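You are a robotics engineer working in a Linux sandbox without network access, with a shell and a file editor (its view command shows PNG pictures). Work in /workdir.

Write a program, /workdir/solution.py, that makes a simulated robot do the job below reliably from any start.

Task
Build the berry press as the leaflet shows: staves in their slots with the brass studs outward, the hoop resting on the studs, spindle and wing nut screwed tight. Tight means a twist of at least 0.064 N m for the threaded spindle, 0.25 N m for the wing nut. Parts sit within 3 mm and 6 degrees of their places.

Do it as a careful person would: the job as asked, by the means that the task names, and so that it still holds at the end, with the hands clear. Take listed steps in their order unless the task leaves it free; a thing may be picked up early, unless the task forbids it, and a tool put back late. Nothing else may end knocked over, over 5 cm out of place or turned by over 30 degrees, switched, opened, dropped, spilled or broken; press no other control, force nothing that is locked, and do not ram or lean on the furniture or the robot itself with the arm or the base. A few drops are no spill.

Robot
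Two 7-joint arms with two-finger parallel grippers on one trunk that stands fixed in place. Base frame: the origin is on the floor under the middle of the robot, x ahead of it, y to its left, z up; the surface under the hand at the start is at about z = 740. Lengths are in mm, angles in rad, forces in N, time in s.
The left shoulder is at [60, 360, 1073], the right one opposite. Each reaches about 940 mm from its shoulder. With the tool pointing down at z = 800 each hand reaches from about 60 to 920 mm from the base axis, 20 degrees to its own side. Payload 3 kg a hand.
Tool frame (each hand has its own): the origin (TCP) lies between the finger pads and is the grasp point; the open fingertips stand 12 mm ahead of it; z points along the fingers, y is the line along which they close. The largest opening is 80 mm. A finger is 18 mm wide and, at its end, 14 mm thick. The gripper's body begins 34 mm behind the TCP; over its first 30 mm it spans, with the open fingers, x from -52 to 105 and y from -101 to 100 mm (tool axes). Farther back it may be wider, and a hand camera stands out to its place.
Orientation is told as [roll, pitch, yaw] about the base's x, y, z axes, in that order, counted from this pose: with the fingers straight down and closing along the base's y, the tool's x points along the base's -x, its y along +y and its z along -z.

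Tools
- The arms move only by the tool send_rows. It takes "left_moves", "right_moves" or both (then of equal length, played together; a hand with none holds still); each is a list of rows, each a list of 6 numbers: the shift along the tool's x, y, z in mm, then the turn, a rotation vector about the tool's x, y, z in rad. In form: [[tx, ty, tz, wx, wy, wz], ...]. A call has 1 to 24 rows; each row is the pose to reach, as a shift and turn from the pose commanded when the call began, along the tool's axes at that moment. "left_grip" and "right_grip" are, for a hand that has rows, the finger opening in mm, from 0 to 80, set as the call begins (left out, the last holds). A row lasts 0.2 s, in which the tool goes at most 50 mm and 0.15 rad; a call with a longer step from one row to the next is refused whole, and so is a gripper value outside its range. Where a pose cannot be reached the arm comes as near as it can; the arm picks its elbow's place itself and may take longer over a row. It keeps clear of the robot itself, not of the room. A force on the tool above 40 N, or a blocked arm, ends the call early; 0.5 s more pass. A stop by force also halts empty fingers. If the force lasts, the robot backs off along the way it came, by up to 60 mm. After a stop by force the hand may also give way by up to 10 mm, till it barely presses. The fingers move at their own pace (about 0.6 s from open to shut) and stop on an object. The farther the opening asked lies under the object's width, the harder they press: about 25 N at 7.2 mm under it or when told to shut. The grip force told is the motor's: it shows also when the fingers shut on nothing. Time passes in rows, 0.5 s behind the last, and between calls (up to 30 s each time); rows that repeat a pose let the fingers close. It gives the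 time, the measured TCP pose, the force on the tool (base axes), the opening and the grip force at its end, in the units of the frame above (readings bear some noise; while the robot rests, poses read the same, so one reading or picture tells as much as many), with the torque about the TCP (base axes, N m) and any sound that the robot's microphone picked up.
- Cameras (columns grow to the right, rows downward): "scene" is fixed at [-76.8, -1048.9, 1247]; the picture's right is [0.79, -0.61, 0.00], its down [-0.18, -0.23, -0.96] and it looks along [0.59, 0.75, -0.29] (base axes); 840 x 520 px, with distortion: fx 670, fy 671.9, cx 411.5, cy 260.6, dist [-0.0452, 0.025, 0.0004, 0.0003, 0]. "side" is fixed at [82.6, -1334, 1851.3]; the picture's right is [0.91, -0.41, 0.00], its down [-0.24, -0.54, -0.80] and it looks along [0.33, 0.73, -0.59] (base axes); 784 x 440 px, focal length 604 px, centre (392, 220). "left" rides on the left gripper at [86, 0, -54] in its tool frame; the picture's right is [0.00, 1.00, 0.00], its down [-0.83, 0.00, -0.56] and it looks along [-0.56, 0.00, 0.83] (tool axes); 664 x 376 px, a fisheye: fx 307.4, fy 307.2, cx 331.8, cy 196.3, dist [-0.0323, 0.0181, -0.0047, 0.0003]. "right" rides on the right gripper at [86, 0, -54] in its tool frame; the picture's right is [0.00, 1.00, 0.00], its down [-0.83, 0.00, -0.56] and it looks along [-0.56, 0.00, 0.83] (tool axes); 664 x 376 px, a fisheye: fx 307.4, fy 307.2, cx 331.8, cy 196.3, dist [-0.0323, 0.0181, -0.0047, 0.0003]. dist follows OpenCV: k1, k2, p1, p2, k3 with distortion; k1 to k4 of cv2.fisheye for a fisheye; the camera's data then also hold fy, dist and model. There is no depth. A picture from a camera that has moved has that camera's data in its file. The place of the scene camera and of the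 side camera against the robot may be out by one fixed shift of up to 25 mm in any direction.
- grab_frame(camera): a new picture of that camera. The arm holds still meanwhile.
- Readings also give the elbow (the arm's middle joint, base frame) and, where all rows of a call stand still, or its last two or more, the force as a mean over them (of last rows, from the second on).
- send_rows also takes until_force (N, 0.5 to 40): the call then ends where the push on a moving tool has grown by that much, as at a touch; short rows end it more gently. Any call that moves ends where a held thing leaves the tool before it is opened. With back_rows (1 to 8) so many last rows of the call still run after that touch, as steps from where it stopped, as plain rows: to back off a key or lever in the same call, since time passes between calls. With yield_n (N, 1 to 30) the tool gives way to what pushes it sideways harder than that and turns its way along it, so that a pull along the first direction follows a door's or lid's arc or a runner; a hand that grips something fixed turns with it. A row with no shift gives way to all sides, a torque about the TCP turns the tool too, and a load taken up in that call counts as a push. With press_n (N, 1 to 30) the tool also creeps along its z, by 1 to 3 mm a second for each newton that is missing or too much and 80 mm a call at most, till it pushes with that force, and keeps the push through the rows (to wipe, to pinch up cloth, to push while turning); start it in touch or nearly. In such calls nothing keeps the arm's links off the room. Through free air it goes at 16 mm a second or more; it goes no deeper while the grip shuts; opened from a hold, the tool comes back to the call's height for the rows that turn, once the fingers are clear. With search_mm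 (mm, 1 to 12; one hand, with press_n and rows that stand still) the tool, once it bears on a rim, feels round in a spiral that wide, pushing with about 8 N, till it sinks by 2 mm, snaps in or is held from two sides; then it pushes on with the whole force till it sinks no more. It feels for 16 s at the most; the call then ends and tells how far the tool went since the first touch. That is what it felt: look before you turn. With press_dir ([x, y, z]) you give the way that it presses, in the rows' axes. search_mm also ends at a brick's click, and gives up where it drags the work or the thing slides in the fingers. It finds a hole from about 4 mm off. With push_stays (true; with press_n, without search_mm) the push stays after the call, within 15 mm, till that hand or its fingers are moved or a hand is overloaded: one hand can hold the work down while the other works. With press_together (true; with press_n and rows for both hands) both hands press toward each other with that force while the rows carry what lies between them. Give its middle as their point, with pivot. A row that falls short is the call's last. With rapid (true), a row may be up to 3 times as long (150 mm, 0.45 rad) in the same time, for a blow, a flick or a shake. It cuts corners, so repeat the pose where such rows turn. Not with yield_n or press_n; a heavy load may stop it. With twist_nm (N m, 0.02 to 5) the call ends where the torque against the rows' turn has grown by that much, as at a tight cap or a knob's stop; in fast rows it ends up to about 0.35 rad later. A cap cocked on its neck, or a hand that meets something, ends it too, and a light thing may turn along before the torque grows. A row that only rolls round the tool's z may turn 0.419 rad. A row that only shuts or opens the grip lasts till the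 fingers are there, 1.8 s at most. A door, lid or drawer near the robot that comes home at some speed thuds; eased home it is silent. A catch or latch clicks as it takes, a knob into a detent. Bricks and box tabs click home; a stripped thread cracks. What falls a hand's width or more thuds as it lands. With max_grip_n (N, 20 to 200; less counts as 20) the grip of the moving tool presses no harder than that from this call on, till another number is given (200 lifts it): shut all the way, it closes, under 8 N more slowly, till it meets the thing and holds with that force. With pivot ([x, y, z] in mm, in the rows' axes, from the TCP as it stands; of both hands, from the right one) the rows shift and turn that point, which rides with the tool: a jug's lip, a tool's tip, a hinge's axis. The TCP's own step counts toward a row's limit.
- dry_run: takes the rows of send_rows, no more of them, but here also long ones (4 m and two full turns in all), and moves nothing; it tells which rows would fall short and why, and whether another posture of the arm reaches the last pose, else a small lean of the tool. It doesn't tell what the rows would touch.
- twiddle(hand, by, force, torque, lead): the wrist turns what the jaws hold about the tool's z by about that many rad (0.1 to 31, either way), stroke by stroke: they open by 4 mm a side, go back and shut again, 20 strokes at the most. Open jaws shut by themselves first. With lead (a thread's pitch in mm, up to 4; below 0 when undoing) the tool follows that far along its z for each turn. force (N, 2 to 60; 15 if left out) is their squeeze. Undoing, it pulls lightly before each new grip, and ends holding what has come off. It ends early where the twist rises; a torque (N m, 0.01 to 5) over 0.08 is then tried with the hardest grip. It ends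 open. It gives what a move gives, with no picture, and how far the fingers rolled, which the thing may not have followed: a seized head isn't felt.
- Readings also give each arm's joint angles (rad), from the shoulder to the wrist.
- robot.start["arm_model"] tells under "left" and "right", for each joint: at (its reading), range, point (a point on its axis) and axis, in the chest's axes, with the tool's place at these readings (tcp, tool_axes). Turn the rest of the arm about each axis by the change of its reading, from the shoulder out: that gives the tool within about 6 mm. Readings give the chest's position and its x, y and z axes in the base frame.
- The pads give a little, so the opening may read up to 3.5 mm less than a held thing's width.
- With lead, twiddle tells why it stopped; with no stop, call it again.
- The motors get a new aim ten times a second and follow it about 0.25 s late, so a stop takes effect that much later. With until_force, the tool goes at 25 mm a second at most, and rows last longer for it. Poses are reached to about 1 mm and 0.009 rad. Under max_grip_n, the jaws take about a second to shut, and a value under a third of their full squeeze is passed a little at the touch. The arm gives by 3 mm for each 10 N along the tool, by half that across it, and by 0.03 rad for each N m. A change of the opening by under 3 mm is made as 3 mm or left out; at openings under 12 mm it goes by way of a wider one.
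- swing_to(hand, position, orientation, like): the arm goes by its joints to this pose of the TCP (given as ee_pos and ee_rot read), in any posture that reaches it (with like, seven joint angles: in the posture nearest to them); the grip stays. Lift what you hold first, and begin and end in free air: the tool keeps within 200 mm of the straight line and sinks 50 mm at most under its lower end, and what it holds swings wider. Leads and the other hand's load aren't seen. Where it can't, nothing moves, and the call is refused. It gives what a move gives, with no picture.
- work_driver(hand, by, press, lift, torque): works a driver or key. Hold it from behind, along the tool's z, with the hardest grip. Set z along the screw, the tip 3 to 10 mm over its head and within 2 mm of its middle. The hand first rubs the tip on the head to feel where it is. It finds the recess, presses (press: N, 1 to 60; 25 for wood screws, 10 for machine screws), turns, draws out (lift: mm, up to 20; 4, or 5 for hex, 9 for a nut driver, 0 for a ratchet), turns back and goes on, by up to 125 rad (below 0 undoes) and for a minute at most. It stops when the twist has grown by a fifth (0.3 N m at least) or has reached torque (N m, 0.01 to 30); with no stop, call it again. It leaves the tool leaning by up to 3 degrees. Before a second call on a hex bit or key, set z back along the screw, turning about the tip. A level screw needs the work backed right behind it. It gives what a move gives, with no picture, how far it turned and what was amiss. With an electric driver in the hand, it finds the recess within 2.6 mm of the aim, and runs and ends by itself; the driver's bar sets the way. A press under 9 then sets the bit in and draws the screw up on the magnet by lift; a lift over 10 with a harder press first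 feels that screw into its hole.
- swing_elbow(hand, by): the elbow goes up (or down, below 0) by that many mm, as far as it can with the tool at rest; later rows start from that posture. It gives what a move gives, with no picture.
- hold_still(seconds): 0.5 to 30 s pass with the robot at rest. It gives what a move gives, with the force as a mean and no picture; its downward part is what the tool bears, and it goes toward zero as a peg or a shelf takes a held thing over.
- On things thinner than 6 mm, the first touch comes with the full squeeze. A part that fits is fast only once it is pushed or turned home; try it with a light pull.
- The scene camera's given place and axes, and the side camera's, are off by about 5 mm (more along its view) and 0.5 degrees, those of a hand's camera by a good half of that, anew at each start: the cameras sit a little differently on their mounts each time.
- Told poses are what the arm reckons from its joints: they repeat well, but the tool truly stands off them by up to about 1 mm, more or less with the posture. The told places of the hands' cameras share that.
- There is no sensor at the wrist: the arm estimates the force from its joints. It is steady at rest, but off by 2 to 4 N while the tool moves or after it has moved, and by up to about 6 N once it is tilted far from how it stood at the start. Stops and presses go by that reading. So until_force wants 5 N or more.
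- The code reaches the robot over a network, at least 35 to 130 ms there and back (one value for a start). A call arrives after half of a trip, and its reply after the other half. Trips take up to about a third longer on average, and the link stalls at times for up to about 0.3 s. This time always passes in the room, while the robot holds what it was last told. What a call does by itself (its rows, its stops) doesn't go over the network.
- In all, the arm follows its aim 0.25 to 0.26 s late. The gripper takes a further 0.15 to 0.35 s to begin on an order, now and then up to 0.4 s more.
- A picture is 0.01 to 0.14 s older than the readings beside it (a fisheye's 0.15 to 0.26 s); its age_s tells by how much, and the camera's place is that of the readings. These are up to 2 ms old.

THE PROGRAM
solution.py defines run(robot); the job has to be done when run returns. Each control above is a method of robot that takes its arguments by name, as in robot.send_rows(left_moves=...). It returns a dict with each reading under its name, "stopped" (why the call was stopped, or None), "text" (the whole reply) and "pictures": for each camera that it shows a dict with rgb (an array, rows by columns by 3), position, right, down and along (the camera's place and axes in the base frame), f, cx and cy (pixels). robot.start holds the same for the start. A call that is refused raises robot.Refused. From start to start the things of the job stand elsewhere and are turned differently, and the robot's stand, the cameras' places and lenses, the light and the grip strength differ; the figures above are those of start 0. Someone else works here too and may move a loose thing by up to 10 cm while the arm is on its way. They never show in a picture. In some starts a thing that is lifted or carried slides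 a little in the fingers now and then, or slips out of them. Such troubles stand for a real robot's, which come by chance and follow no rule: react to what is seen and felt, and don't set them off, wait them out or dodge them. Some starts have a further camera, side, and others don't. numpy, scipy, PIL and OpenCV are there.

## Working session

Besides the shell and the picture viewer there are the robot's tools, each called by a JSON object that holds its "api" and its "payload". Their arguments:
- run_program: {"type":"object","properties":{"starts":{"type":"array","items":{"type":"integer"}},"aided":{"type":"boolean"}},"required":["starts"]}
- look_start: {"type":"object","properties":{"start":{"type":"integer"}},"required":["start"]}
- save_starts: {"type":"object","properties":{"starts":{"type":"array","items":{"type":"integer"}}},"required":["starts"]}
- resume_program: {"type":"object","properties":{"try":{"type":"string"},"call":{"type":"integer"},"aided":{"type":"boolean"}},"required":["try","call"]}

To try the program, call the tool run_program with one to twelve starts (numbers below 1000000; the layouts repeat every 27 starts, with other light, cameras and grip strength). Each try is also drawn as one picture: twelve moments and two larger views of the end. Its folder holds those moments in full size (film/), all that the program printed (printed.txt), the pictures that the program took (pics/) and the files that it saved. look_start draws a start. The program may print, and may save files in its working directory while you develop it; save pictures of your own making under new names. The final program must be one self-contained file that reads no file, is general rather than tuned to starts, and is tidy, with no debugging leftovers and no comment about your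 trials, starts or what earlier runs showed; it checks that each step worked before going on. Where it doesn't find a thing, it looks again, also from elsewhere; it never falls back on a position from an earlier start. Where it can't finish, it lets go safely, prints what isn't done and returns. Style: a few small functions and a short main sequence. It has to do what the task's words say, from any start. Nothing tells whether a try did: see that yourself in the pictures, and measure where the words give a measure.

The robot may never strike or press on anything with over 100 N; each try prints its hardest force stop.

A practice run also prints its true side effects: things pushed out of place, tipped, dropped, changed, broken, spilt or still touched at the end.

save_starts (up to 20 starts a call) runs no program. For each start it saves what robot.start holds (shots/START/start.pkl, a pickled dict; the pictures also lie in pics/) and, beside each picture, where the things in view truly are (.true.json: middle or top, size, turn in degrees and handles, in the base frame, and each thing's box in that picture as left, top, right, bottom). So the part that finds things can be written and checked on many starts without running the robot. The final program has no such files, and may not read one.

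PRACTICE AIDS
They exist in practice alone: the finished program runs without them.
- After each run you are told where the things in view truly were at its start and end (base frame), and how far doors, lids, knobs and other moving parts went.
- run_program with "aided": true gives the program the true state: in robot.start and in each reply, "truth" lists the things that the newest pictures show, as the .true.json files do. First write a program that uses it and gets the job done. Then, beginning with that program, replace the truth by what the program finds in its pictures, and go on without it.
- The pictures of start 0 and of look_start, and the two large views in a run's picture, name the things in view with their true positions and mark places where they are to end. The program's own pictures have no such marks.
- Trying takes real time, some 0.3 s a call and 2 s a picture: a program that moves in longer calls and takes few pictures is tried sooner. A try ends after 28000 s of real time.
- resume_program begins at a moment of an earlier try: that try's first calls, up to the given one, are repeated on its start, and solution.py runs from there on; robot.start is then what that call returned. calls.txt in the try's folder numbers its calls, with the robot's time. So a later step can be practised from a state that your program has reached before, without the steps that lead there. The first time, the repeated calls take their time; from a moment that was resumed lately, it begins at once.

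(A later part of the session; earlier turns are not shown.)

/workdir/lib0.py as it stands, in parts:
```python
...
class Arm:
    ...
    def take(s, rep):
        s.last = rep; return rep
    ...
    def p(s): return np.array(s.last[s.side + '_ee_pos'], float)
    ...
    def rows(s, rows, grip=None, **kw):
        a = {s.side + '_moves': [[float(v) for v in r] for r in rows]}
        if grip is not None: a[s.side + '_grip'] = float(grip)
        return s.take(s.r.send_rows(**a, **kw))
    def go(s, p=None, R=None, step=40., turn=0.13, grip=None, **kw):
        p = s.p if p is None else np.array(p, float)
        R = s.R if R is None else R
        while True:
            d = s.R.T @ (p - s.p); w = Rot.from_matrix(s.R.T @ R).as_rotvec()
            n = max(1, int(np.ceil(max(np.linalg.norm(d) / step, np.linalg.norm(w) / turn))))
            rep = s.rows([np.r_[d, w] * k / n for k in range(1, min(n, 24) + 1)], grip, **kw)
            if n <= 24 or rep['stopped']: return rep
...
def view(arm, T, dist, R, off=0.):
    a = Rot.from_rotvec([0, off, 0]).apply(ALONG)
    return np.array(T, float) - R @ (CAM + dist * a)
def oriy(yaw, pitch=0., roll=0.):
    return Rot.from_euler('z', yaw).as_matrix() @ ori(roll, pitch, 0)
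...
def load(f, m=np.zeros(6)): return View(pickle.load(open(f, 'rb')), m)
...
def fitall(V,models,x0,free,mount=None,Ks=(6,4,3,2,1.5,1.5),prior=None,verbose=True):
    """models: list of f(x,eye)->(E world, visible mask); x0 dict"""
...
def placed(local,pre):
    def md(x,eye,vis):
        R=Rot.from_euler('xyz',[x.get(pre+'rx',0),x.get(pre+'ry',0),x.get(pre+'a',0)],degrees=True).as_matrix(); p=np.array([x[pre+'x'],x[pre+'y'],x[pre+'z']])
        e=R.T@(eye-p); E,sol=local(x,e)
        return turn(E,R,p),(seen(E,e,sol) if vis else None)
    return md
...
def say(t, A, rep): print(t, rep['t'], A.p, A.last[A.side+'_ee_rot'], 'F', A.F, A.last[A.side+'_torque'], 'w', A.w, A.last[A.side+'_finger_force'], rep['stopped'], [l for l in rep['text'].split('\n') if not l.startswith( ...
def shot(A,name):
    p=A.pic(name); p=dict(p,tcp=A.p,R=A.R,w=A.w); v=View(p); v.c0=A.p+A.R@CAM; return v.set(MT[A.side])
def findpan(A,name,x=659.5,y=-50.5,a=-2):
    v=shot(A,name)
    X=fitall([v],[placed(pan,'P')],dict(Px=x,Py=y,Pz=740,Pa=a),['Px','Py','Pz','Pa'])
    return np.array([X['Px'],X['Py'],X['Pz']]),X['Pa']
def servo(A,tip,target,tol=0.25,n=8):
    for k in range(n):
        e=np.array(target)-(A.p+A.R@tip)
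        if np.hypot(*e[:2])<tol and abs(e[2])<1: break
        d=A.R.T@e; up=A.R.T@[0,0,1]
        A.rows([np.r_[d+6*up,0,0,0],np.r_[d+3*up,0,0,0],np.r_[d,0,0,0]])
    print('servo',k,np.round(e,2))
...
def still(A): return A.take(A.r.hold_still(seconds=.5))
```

View /workdir/v/b.png

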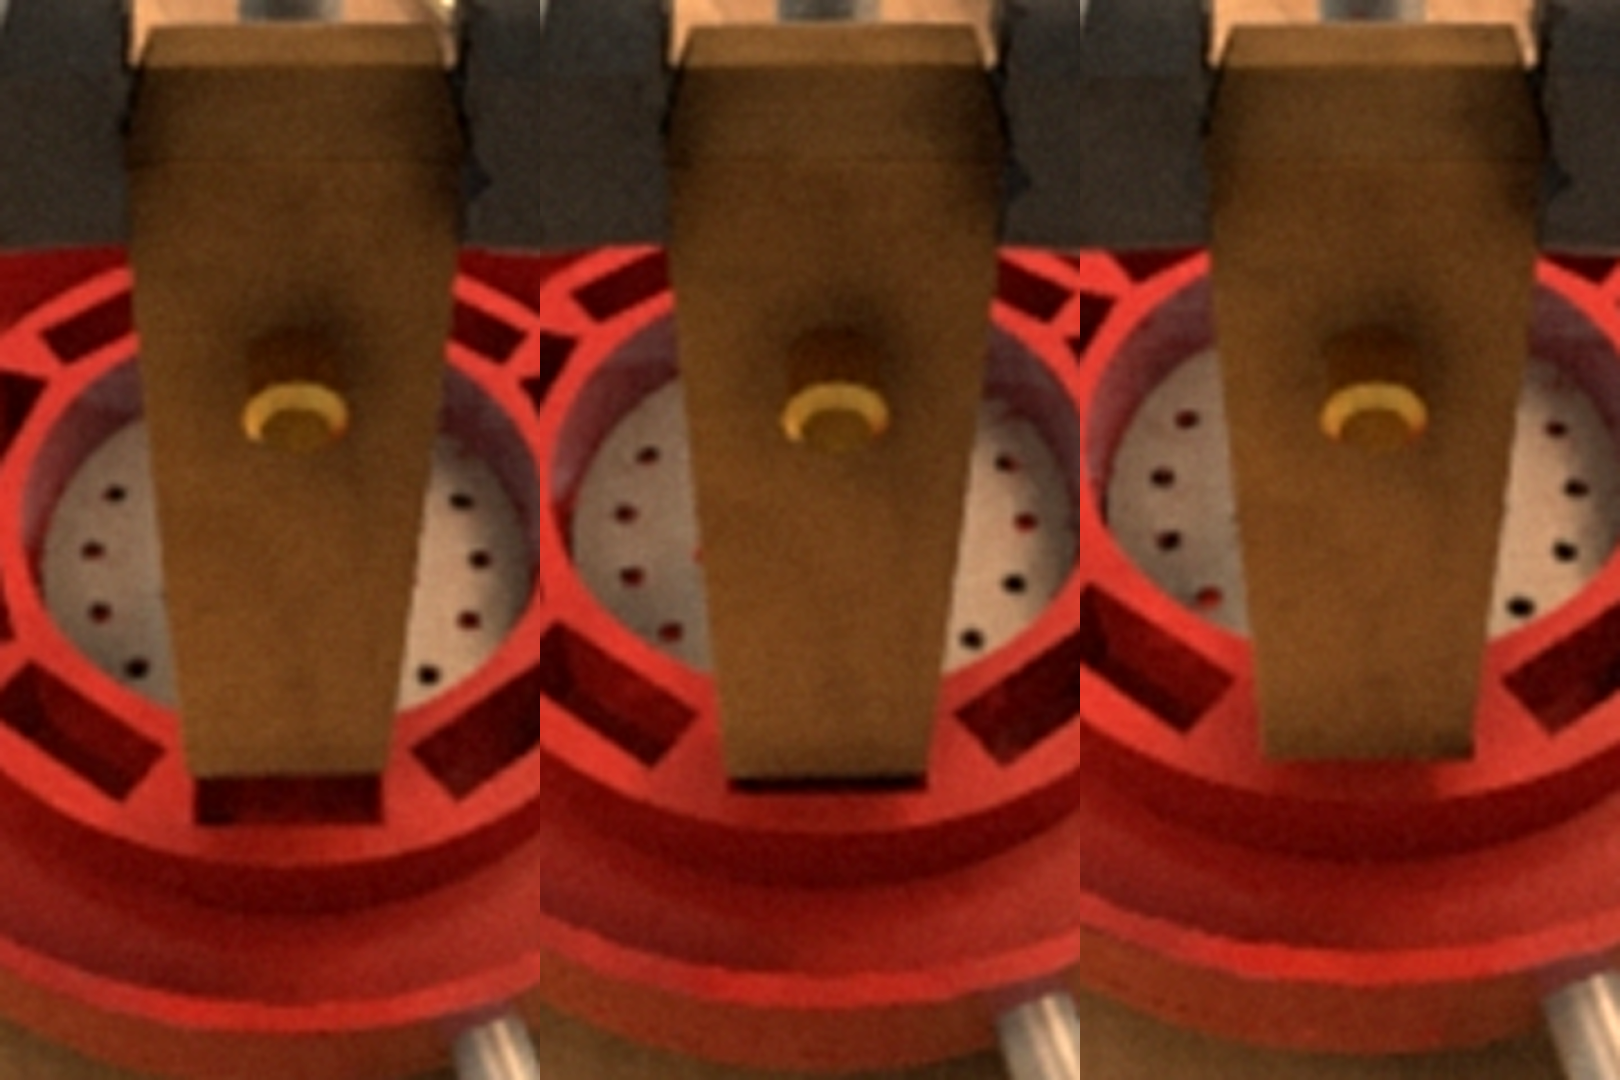

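View /workdir/v/a.png

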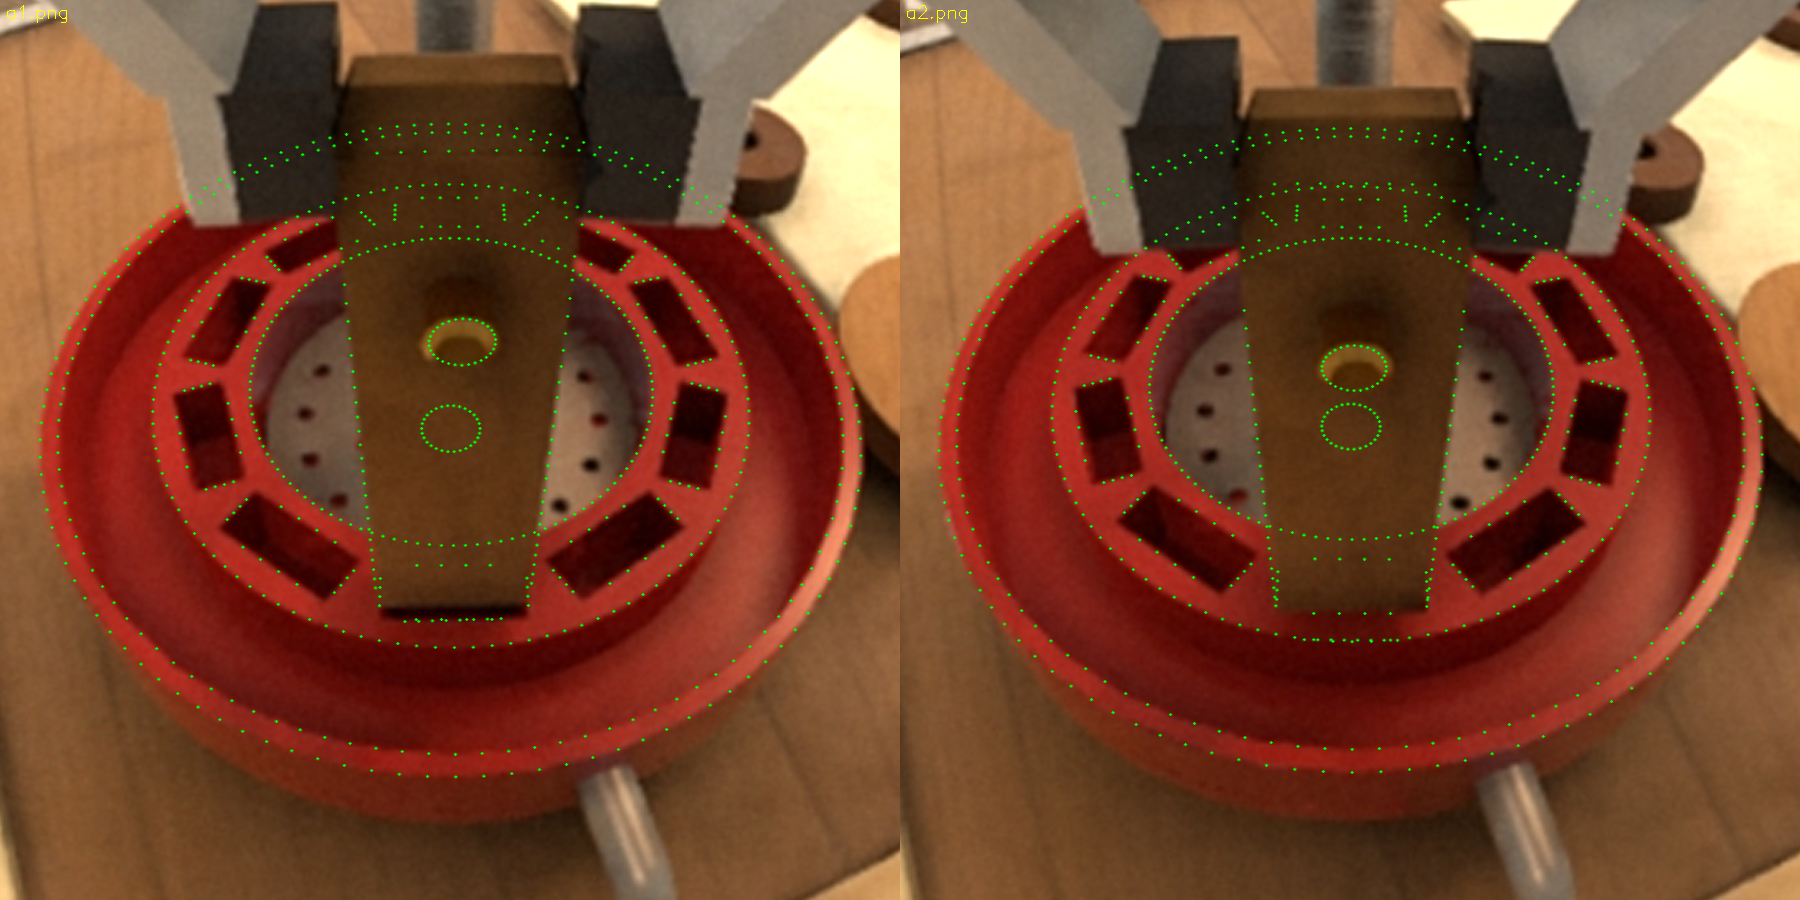

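```bash
cd /workdir; cat > exp8.py <<'E'
def run(robot):
    L = Arm(robot, 'left')
    say('start',L,L.last)
    for k in range(3):
        say('press',L,L.rows([[0]*6]*5,press_n=8)); 
    shot(L,'b0')
    say('open',L,L.rows([[0]*6]*3,grip=34)); still(L); shot(L,'b1')
    L.go(L.p+[0,0,60]); still(L); shot(L,'b2')
E
cat lib0.py exp8.py > solution.py; tail -3 runs/011_start27/calls.txt
```

```text
135 264.8 s send_rows
136 265.8 s hold_still
137 265.9 s grab_frame
```

{"api": "resume_program", "payload": {"try": "011_start27", "call": 137}}

```text
start 27: the program ran to its end; ended at 275 s after 10 calls; force stops 0; side effects: none; picture: runs/012_start27/film.png
truly, at the start (base frame, mm): berry press pan middle [842.0, -42.0, 767.0], turned -90.0 degrees; oak stave middle [605.0, 313.0, 800.0], turned -89.0 degrees; oak stave middle [606.0, 261.0, 800.0], turned -89.0 degrees; oak stave middle [607.0, 209.0, 800.0], turned -89.0 degrees; oak stave middle [608.0, 157.0, 800.0], turned -89.0 degrees; oak stave middle [609.0, 105.0, 800.0], turned -89.0 degrees; oak stave middle [665.0, 314.0, 800.0], turned -89.0 degrees; oak stave middle [666.0, 262.0, 800.0], turned -89.0 degrees; oak stave middle [667.0, 210.0, 800.0], turned -89.0 degrees; oak stave middle [668.0, 158.0, 800.0], turned -89.0 degrees; oak stave middle [669.0, 106.0, 800.0], turned -89.0 degrees; steel hoop middle [793.0, 212.0, 758.0], turned -89.0 degrees; strainer disc middle [835.0, -232.0, 761.0], turned -89.0 degrees; return spring middle [765.0, -495.0, 751.0], turned 4.0 degrees; pressure plate middle [640.0, -201.0, 765.0], turned -32.0 degrees; dark spacer middle [837.0, -335.0, 758.0], turned -89.0 degrees
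truly, at the end (base frame, mm): berry press pan middle [644.0, -51.0, 767.0], turned -92.0 degrees; oak stave middle [605.0, 313.0, 800.0], turned -89.0 degrees; oak stave middle [606.0, 261.0, 800.0], turned -89.0 degrees; oak stave middle [607.0, 209.0, 800.0], turned -89.0 degrees; oak stave middle [608.0, 157.0, 800.0], turned -89.0 degrees; oak stave middle [608.0, -32.0, 824.0], turned -109.0 degrees; oak stave middle [665.0, 314.0, 800.0], turned -89.0 degrees; oak stave middle [666.0, 262.0, 800.0], turned -89.0 degrees; oak stave middle [667.0, 210.0, 800.0], turned -89.0 degrees; oak stave middle [668.0, 158.0, 800.0], turned -89.0 degrees; oak stave middle [669.0, 106.0, 800.0], turned -89.0 degrees; steel hoop middle [793.0, 212.0, 758.0], turned -89.0 degrees; strainer disc middle [660.0, -52.0, 785.0], turned -89.0 degrees; return spring middle [765.0, -495.0, 751.0], turned 4.0 degrees; pressure plate middle [640.0, -201.0, 765.0], turned -32.0 degrees; dark spacer middle [837.0, -335.0, 758.0], turned -89.0 degrees
start 265.9 [611.1 -33.4 886.1] [0.003, 0.003, -0.342] F [ 0.7 -0.2  0.3] [-0.01, 0.07, -0.03] w 24.1 39.9 None ['taken']
press 267.4 [611.4 -34.  885.2] [0.002, -0.009, -0.34] F [-1.4  1.3  8.3] [-0.16, -0.08, 0.02] w 24.1 39.8 None []
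press 268.9 [611.5 -34.  885.2] [0.002, -0.009, -0.34] F [-1.3  1.3  6.9] [-0.18, -0.12, 0.01] w 24.1 39.8 None []
press 270.5 [611.5 -34.  885.2] [0.002, -0.009, -0.34] F [-2.   1.7  8.6] [-0.17, -0.1, 0.04] w 24.1 40.0 None []
open 272.3 [611.4 -34.  885.2] [0.002, -0.011, -0.34] F [0.4 0.  0. ] [0.07, 0.09, 0.05] w 33.9 0.1 None []
```

```bash
cd /workdir
cat > f1.py <<'E'
from eng0 import *
import pickle
ims=[]
for s,side in ((27,'left'),(27,'right'),(3,'left'),(8,'right')):
    st=pickle.load(open(f'shots/{s}/start.pkl','rb')); im=st['pictures'][side]['rgb'][::-1,::-1,::-1]
    ims.append(np.hstack([cv2.resize(im[0:130,a:a+150],None,fx=5,fy=5,interpolation=cv2.INTER_CUBIC) for a in (95,420)]))
cv2.imwrite('v/a.png',np.clip(np.vstack(ims[:2])*1.5,0,255).astype(np.uint8))
print({k:v for k,v in st['pictures']['left'].items() if k!='rgb'})
E
python3 f1.py
```

```text
{'position': array([ 448.5,  100.7, 1082.2]), 'right': array([0.001, 1.   , 0.   ]), 'down': array([ 0.827, -0.001,  0.563]), 'along': array([ 0.563, -0.   , -0.827]), 'f': 307.4, 'cx': 331.8, 'cy': 196.3, 'fy': 307.2, 'dist': array([-0.032,  0.018, -0.005,  0.   ]), 'model': 'fisheye', 'age_s': 0.213}
```

View /workdir/v/a.png

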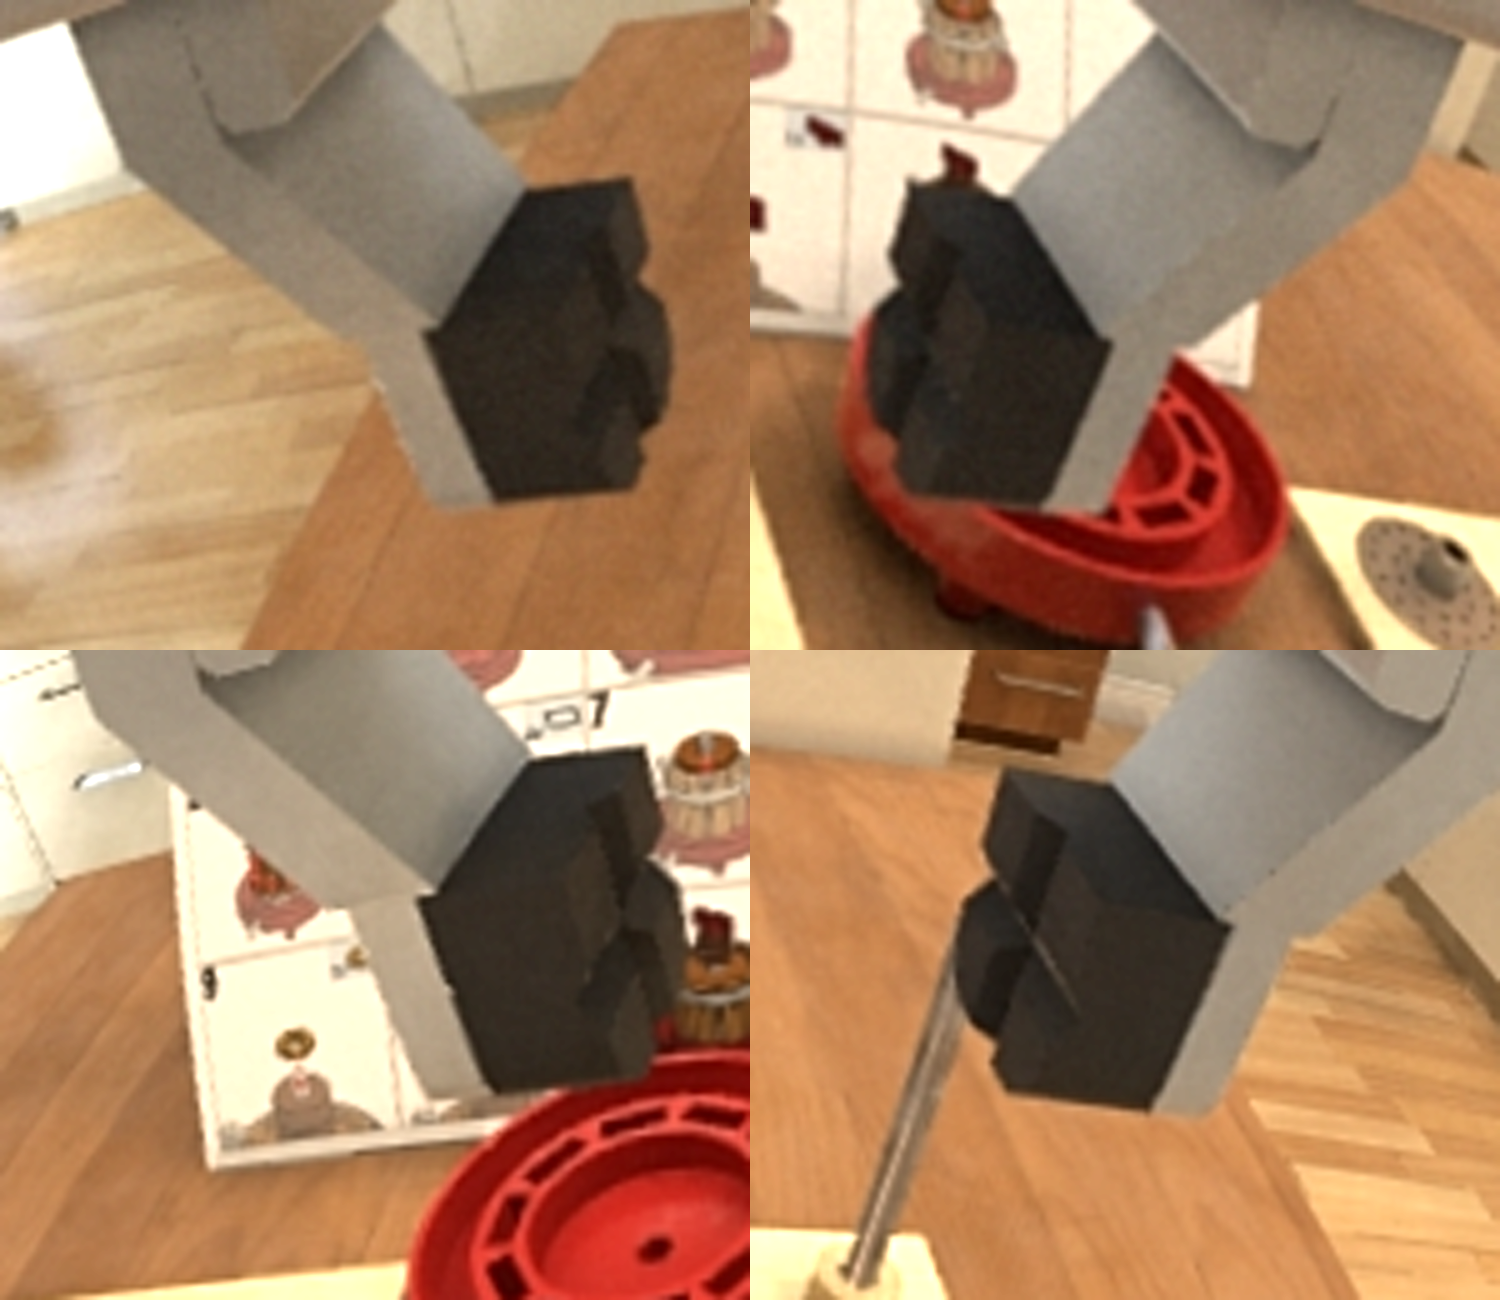

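```bash
cd /workdir; python3 - <<'E'
import cv2,pickle,numpy as np,glob
fs=sorted(glob.glob('runs/005_start27/*.pkl'))
ims=[]
for f in fs[:24]:
    im=pickle.load(open(f,'rb'))['rgb'][::-1,::-1,::-1].copy(); cv2.putText(im,f.split('/')[-1],(5,30),0,1,(0,255,255),2); ims.append(cv2.resize(im,(415,235),interpolation=cv2.INTER_AREA))
cv2.imwrite('v/a.png',np.vstack([np.hstack(ims[i:i+4]) for i in range(0,24,4)]))
E
sed -n 1,39p meas2.py
```

```text
from meas1 import *
x=pickle.load(open('x1.pkl','rb'))
m=np.array([x['m%d'%i] for i in range(6)])*[1,1,1,.003,.003,.003]
for v in V: v.set(m)
x.update(Px=858,Ri=83,Ro=62,ri=44,h=52,rh=6,fl=38,s0=47,s1=58,sw=26)
x=fitall([V[i] for i in (9,14,15,20,21,22,23)],ms[:1],x,'Px Py Pa R H Ri Ro ri h rh fl s0 s1 sw'.split())
def nut(x,e):
    E=[circle(x['nr'],x['nh']),circle(x['ni'],x['nh']),circle(x['nr'],0),flank(x['nr'],0,x['nh'],e)]
    S=[tube(x['ni'],x['nr'],0,x['nh'])]
    a,b,t,z0,z1=x['na0'],x['nb'],x['nt']/2,x['nz0'],x['nz1']
    for s in (1,-1):
        for y in (t,-t): E.append(loop([[s*a,y,z0],[s*b,y,z0],[s*b,y,z1],[s*a,y,z1]],6))
        for p in ([s*b,z0],[s*b,z1],[s*a,z1]): E.append(line([p[0],-t,p[1]],[p[0],t,p[1]],2))
        S.append(box([min(s*a,s*b),-t,z0],[max(s*a,s*b),t,z1]))
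    return np.vstack(E),S
def washer(x,e):
    return np.vstack([circle(x['wR'],0),circle(x['wR'],-x['wh']),circle(x['wi'],0)]),[tube(x['wi'],x['wR'],-x['wh'],0)]
def spindle(x,e):
    return np.vstack([circle(x['sr']-1,x['sh']),flank(x['sr'],25,x['sh'],e,30)]),[tube(0,x['sr'],0,x['sh'])]
def socket(x,e):
    return np.vstack([circle(x['kr'],x['kh']),circle(x['kr'],0),circle(x['ki'],x['kh']),flank(x['kr'],0,x['kh'],e)]),[tube(0,x['kr'],0,x['kh']),tube(0,6,0,180)]
def uvw(v,p): return np.array([663.5-p[0]/1.4,375.5-p[1]/1.4])
def tri(obs):
    A=0;b=0
    for v,p in obs:
        d=v.ray(uvw(v,p)); M=np.eye(3)-np.outer(d,d); A=A+M; b=b+M@v.c
    return np.linalg.solve(A,b)
n=tri([(V[10],(1359-930,317)),(V[13],(437,1438-1052)),(V[9],(750,362))]); print(n)
w=tri([(V[11],(408,822-526)),(V[12],(1352-930,913-526)),(V[10],(1659-930,214))]); print(w)
s=tri([(V[17],(416,709-526)),(V[15],(849,54))]); print(s)
k=tri([(V[18],(1357-930,866-526)),(V[15],(803,328))]); print(k)
x.update(nx=n[0],ny=n[1],nz=750,na=4,nr=12,ni=6,nh=n[2]-750,na0=11,nb=30,nt=6,nz0=8,nz1=27,wx=w[0],wy=w[1],wz=w[2],wR=15,wi=6.5,wh=3,
 sx=k[0],sy=k[1],sz=750,srx=0,sry=0,sr=6,sh=s[2]-750,kx=k[0],ky=k[1],kz=750,kr=16,kh=k[2]-750,ki=7)
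N,W,S,K=placed(nut,'n'),placed(washer,'w'),placed(spindle,'s'),placed(socket,'k')
x=fitall([V[i] for i in (9,10,11,12,13,14)],[N],x,'nx ny na nr ni nh na0 nb nt nz0 nz1'.split(),Ks=(8,6,4,3,2,2))
x=fitall([V[i] for i in (9,10,11,12,13,14)],[W],x,'wx wy wz wR wi wh'.split())
x=fitall([V[i] for i in (12,13,15,16,17,18)],[S,K],x,'sx sy srx sry sr sh kx ky kr kh ki'.split())
pickle.dump(x,open('x2.pkl','wb'))
sheet([overlay(V[22],ms[:1],x,size=500),overlay(V[10],[N],x,size=500),overlay(V[11],[N],x,size=500),overlay(V[14],[N],x,size=500),overlay(V[12],[W],x,size=500),overlay(V[16],[S,K],x,size=500)],'v/a.png')
```

View /workdir/v/a.png

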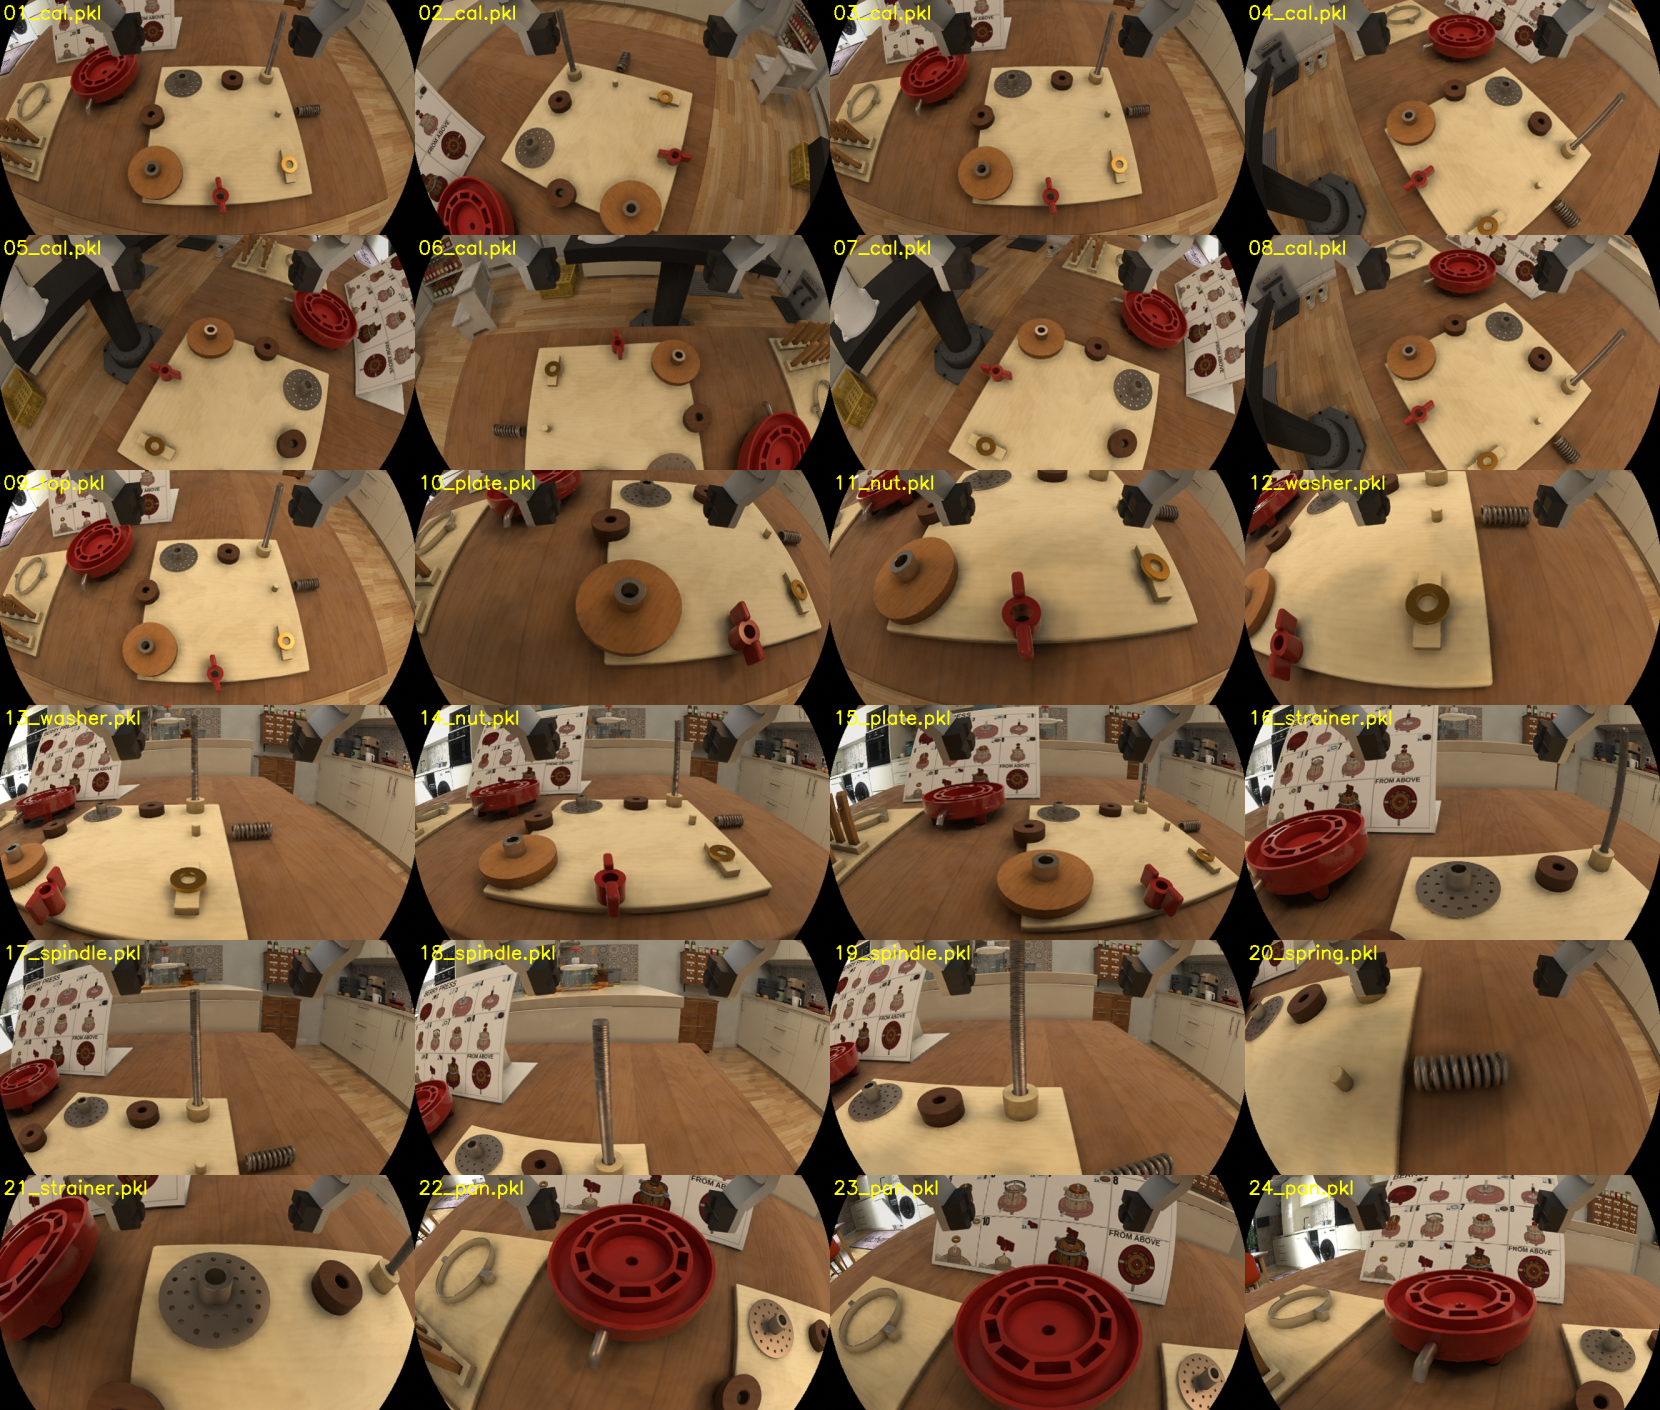

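```bash
cd /workdir; python3 - <<'E'
import cv2,pickle,numpy as np,glob
fs=sorted(glob.glob('runs/005_start27/*.pkl'))
def crop(i,cx,cy,h):
    im=pickle.load(open(fs[i-1],'rb'))['rgb'][::-1,::-1,::-1]
    return np.clip(cv2.resize(cv2.getRectSubPix(np.ascontiguousarray(im),(2*h,2*h),(cx,cy)),(540,540),interpolation=cv2.INTER_CUBIC)*1.4,0,255).astype(np.uint8)
k=1.6
ims=[crop(20,(1460-1245)*k,(1072-940)*k,90),crop(12,(1505-1245)*k,(515-470)*k,55),crop(17,270*k,(1158-940)*k,55),crop(12,(1427-1245)*k,(607-470)*k,75),crop(13,188*k,(888-705)*k,60),crop(11,(1020-830)*k,(613-470)*k,80)]
cv2.imwrite('v/a.png',np.vstack([np.hstack(ims[i:i+3]) for i in range(0,6,3)]))
E
```

```text
(no output)
```

View /workdir/v/a.png

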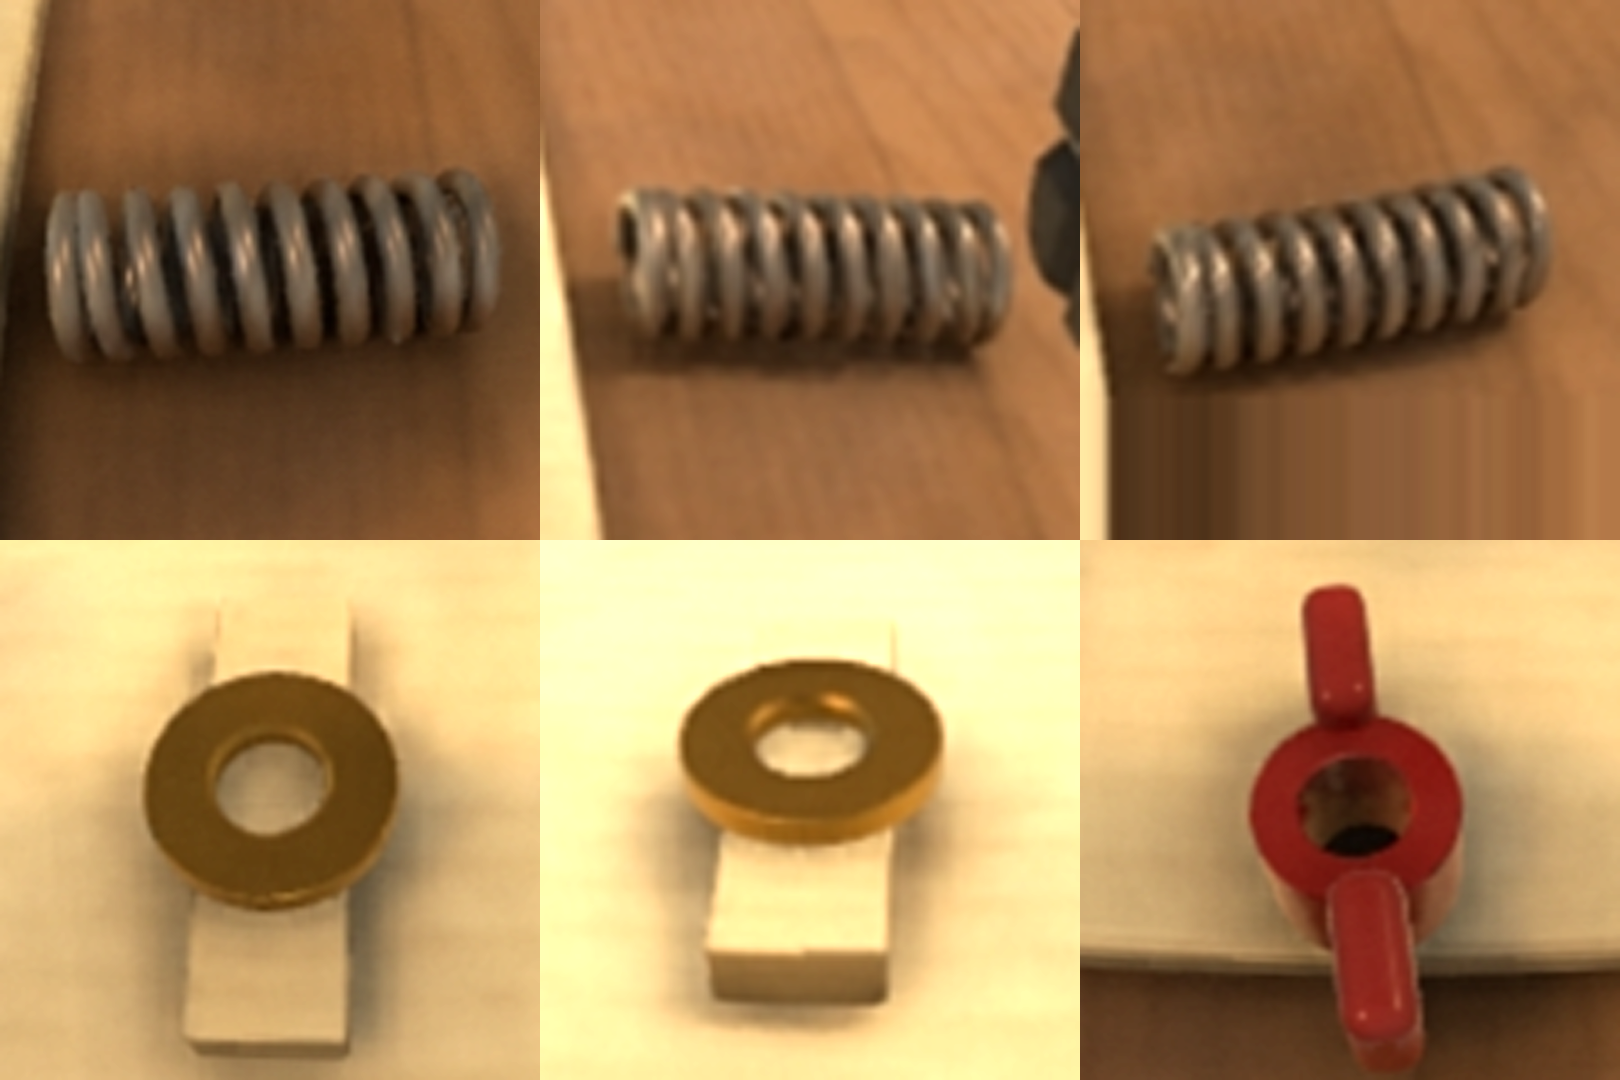

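```bash
cd /workdir; ls runs/011_start27 runs/011_start27/film; python3 -c "
import cv2
im=cv2.imread('runs/011_start27/film.png'); print(im.shape)"; grep -n -i "dry" -A6 runs/00[1-4]*/printed.txt | head -60
```

```text
runs/011_start27:
a0.pkl
a0.png
a1.pkl
a1.png
a2.pkl
a2.png
calls.txt
film
film.png
pics
printed.txt
solution.py

runs/011_start27/film:
00_214s.png
01_214s.png
02_226s.png
03_226s.png
04_239s.png
05_239s.png
06_252s.png
07_252s.png
08_266s.png
09_266s.png
10_266s.png
11_266s.png
(1000, 1280, 3)
```

View /workdir/runs/011_start27/film.png

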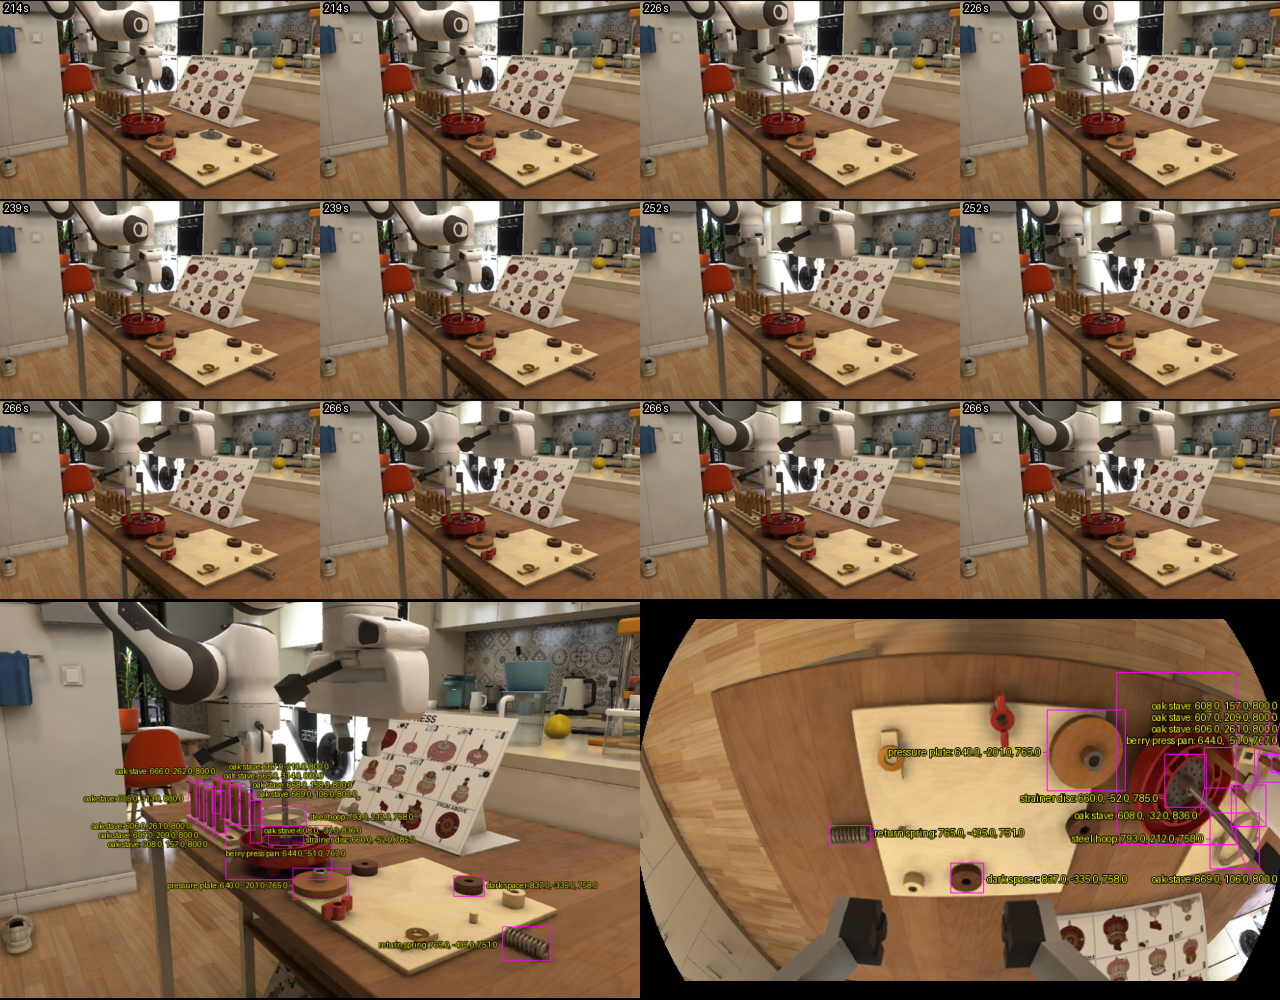

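```bash
cd /workdir; python3 - <<'E'
import cv2,numpy as np
a=cv2.imread('runs/011_start27/film/11_266s.png'); print(a.shape); s=a.shape[1]/640
c=a[int(20*s):int(290*s),int(170*s):int(450*s)]
cv2.imwrite('v/a.png',np.clip(cv2.resize(c,(1120,1080),interpolation=cv2.INTER_CUBIC)*1.3,0,255).astype(np.uint8))
E
```

```text
(400, 640, 3)
```

View /workdir/v/a.png

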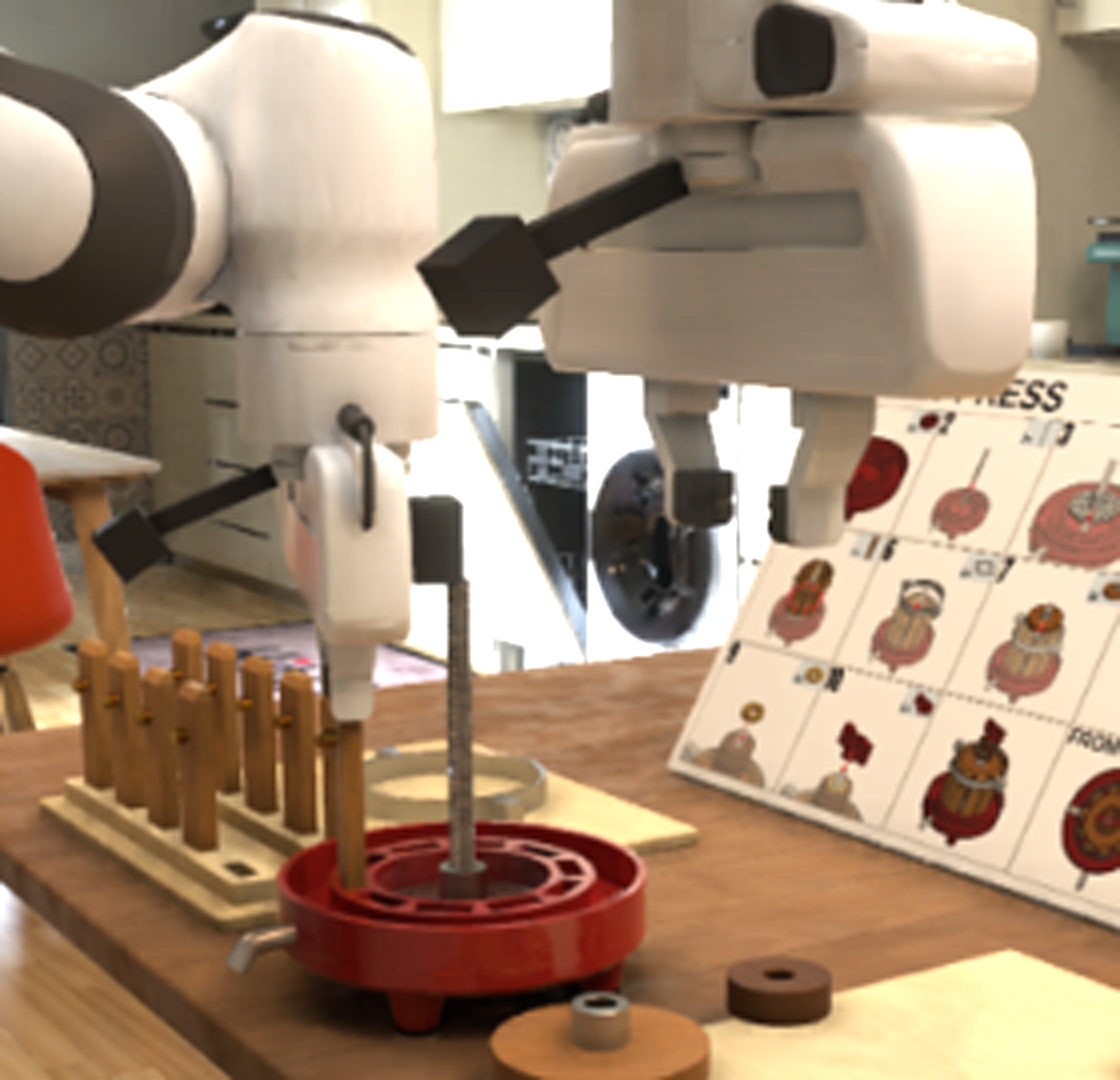

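```bash
cd /workdir
cat > exp8.py <<'E'
def dry(A,poses):
    rows=[np.r_[A.R.T@(np.array(p)-A.p),Rot.from_matrix(A.R.T@R).as_rotvec()].tolist() for p,R in poses]
    return A.r.dry_run(**{A.side+'_moves':rows})
def run(robot):
    R = Arm(robot, 'right'); L = Arm(robot, 'left')
    still(R)
    c,a=findpan(R,'pan0')
    v=shot(R,'s0'); p=R.p-[0,0,155]
    X=fitall([v],[placed(rod,'s')],dict(sx=p[0],sy=p[1],sz=p[2],srx=0,sry=0),['sx','sy','sz','srx','sry'])
    tip=R.R.T@(np.array([X['sx'],X['sy'],X['sz']])-R.p); print('tip',tip)
    servo(R,tip,c+[0,0,38])
    say('down',R,R.go(R.p+[0,0,-20],step=5,until_force=7)); still(R)
    say('open',R,R.rows([[0]*6]*3,grip=30)); R.go(R.p+[0,0,40]); R.take(robot.hold_still(seconds=3)); v=shot(R,'s1')
    X=fitall([v],[placed(rod,'s')],dict(sx=c[0],sy=c[1],sz=769,srx=0,sry=0),['sx','sy','sz','srx','sry'])
    R.go([500,-450,1050]); L.take(R.last)
    for P in ([640,50,990],[660,-100,990]):
        L.go(P,oriy(0))
        rep=dry(L,[(P,oriy(y)) for y in np.arange(0.9,2.4,.1)]); print({k:v for k,v in rep.items() if k!='pictures'})
        for k in range(8):
            rep=L.rows([[0,0,0,0,0,-.15],[0,0,0,0,0,-.3]] if k<4 else [[0,0,0,0,0,-.15]]); print(L.p,rep['left_ee_rot'],L.q,rep['left_elbow'],rep['stopped'])
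        print(rep['text'])
        L.go(P,oriy(0))
    for d in (770,785,795,800,805,810):
        P=np.array([60,360,0])+d*np.array([.8,-.6,0])+[0,0,950]
        rep=L.go(P,oriy(0)); still(L); print(d,P,L.p,rep['left_ee_rot'],L.q,L.F,rep['left_elbow'],rep['stopped']) if d<811 else 0
E
sed -i 's/np.array(\[.8,-.6,0\])+\[0,0,950\]/np.array([.8,-.6,0])+[0,0,960]/' exp8.py
cat lib0.py exp8.py > solution.py
```

```text
(no output)
```

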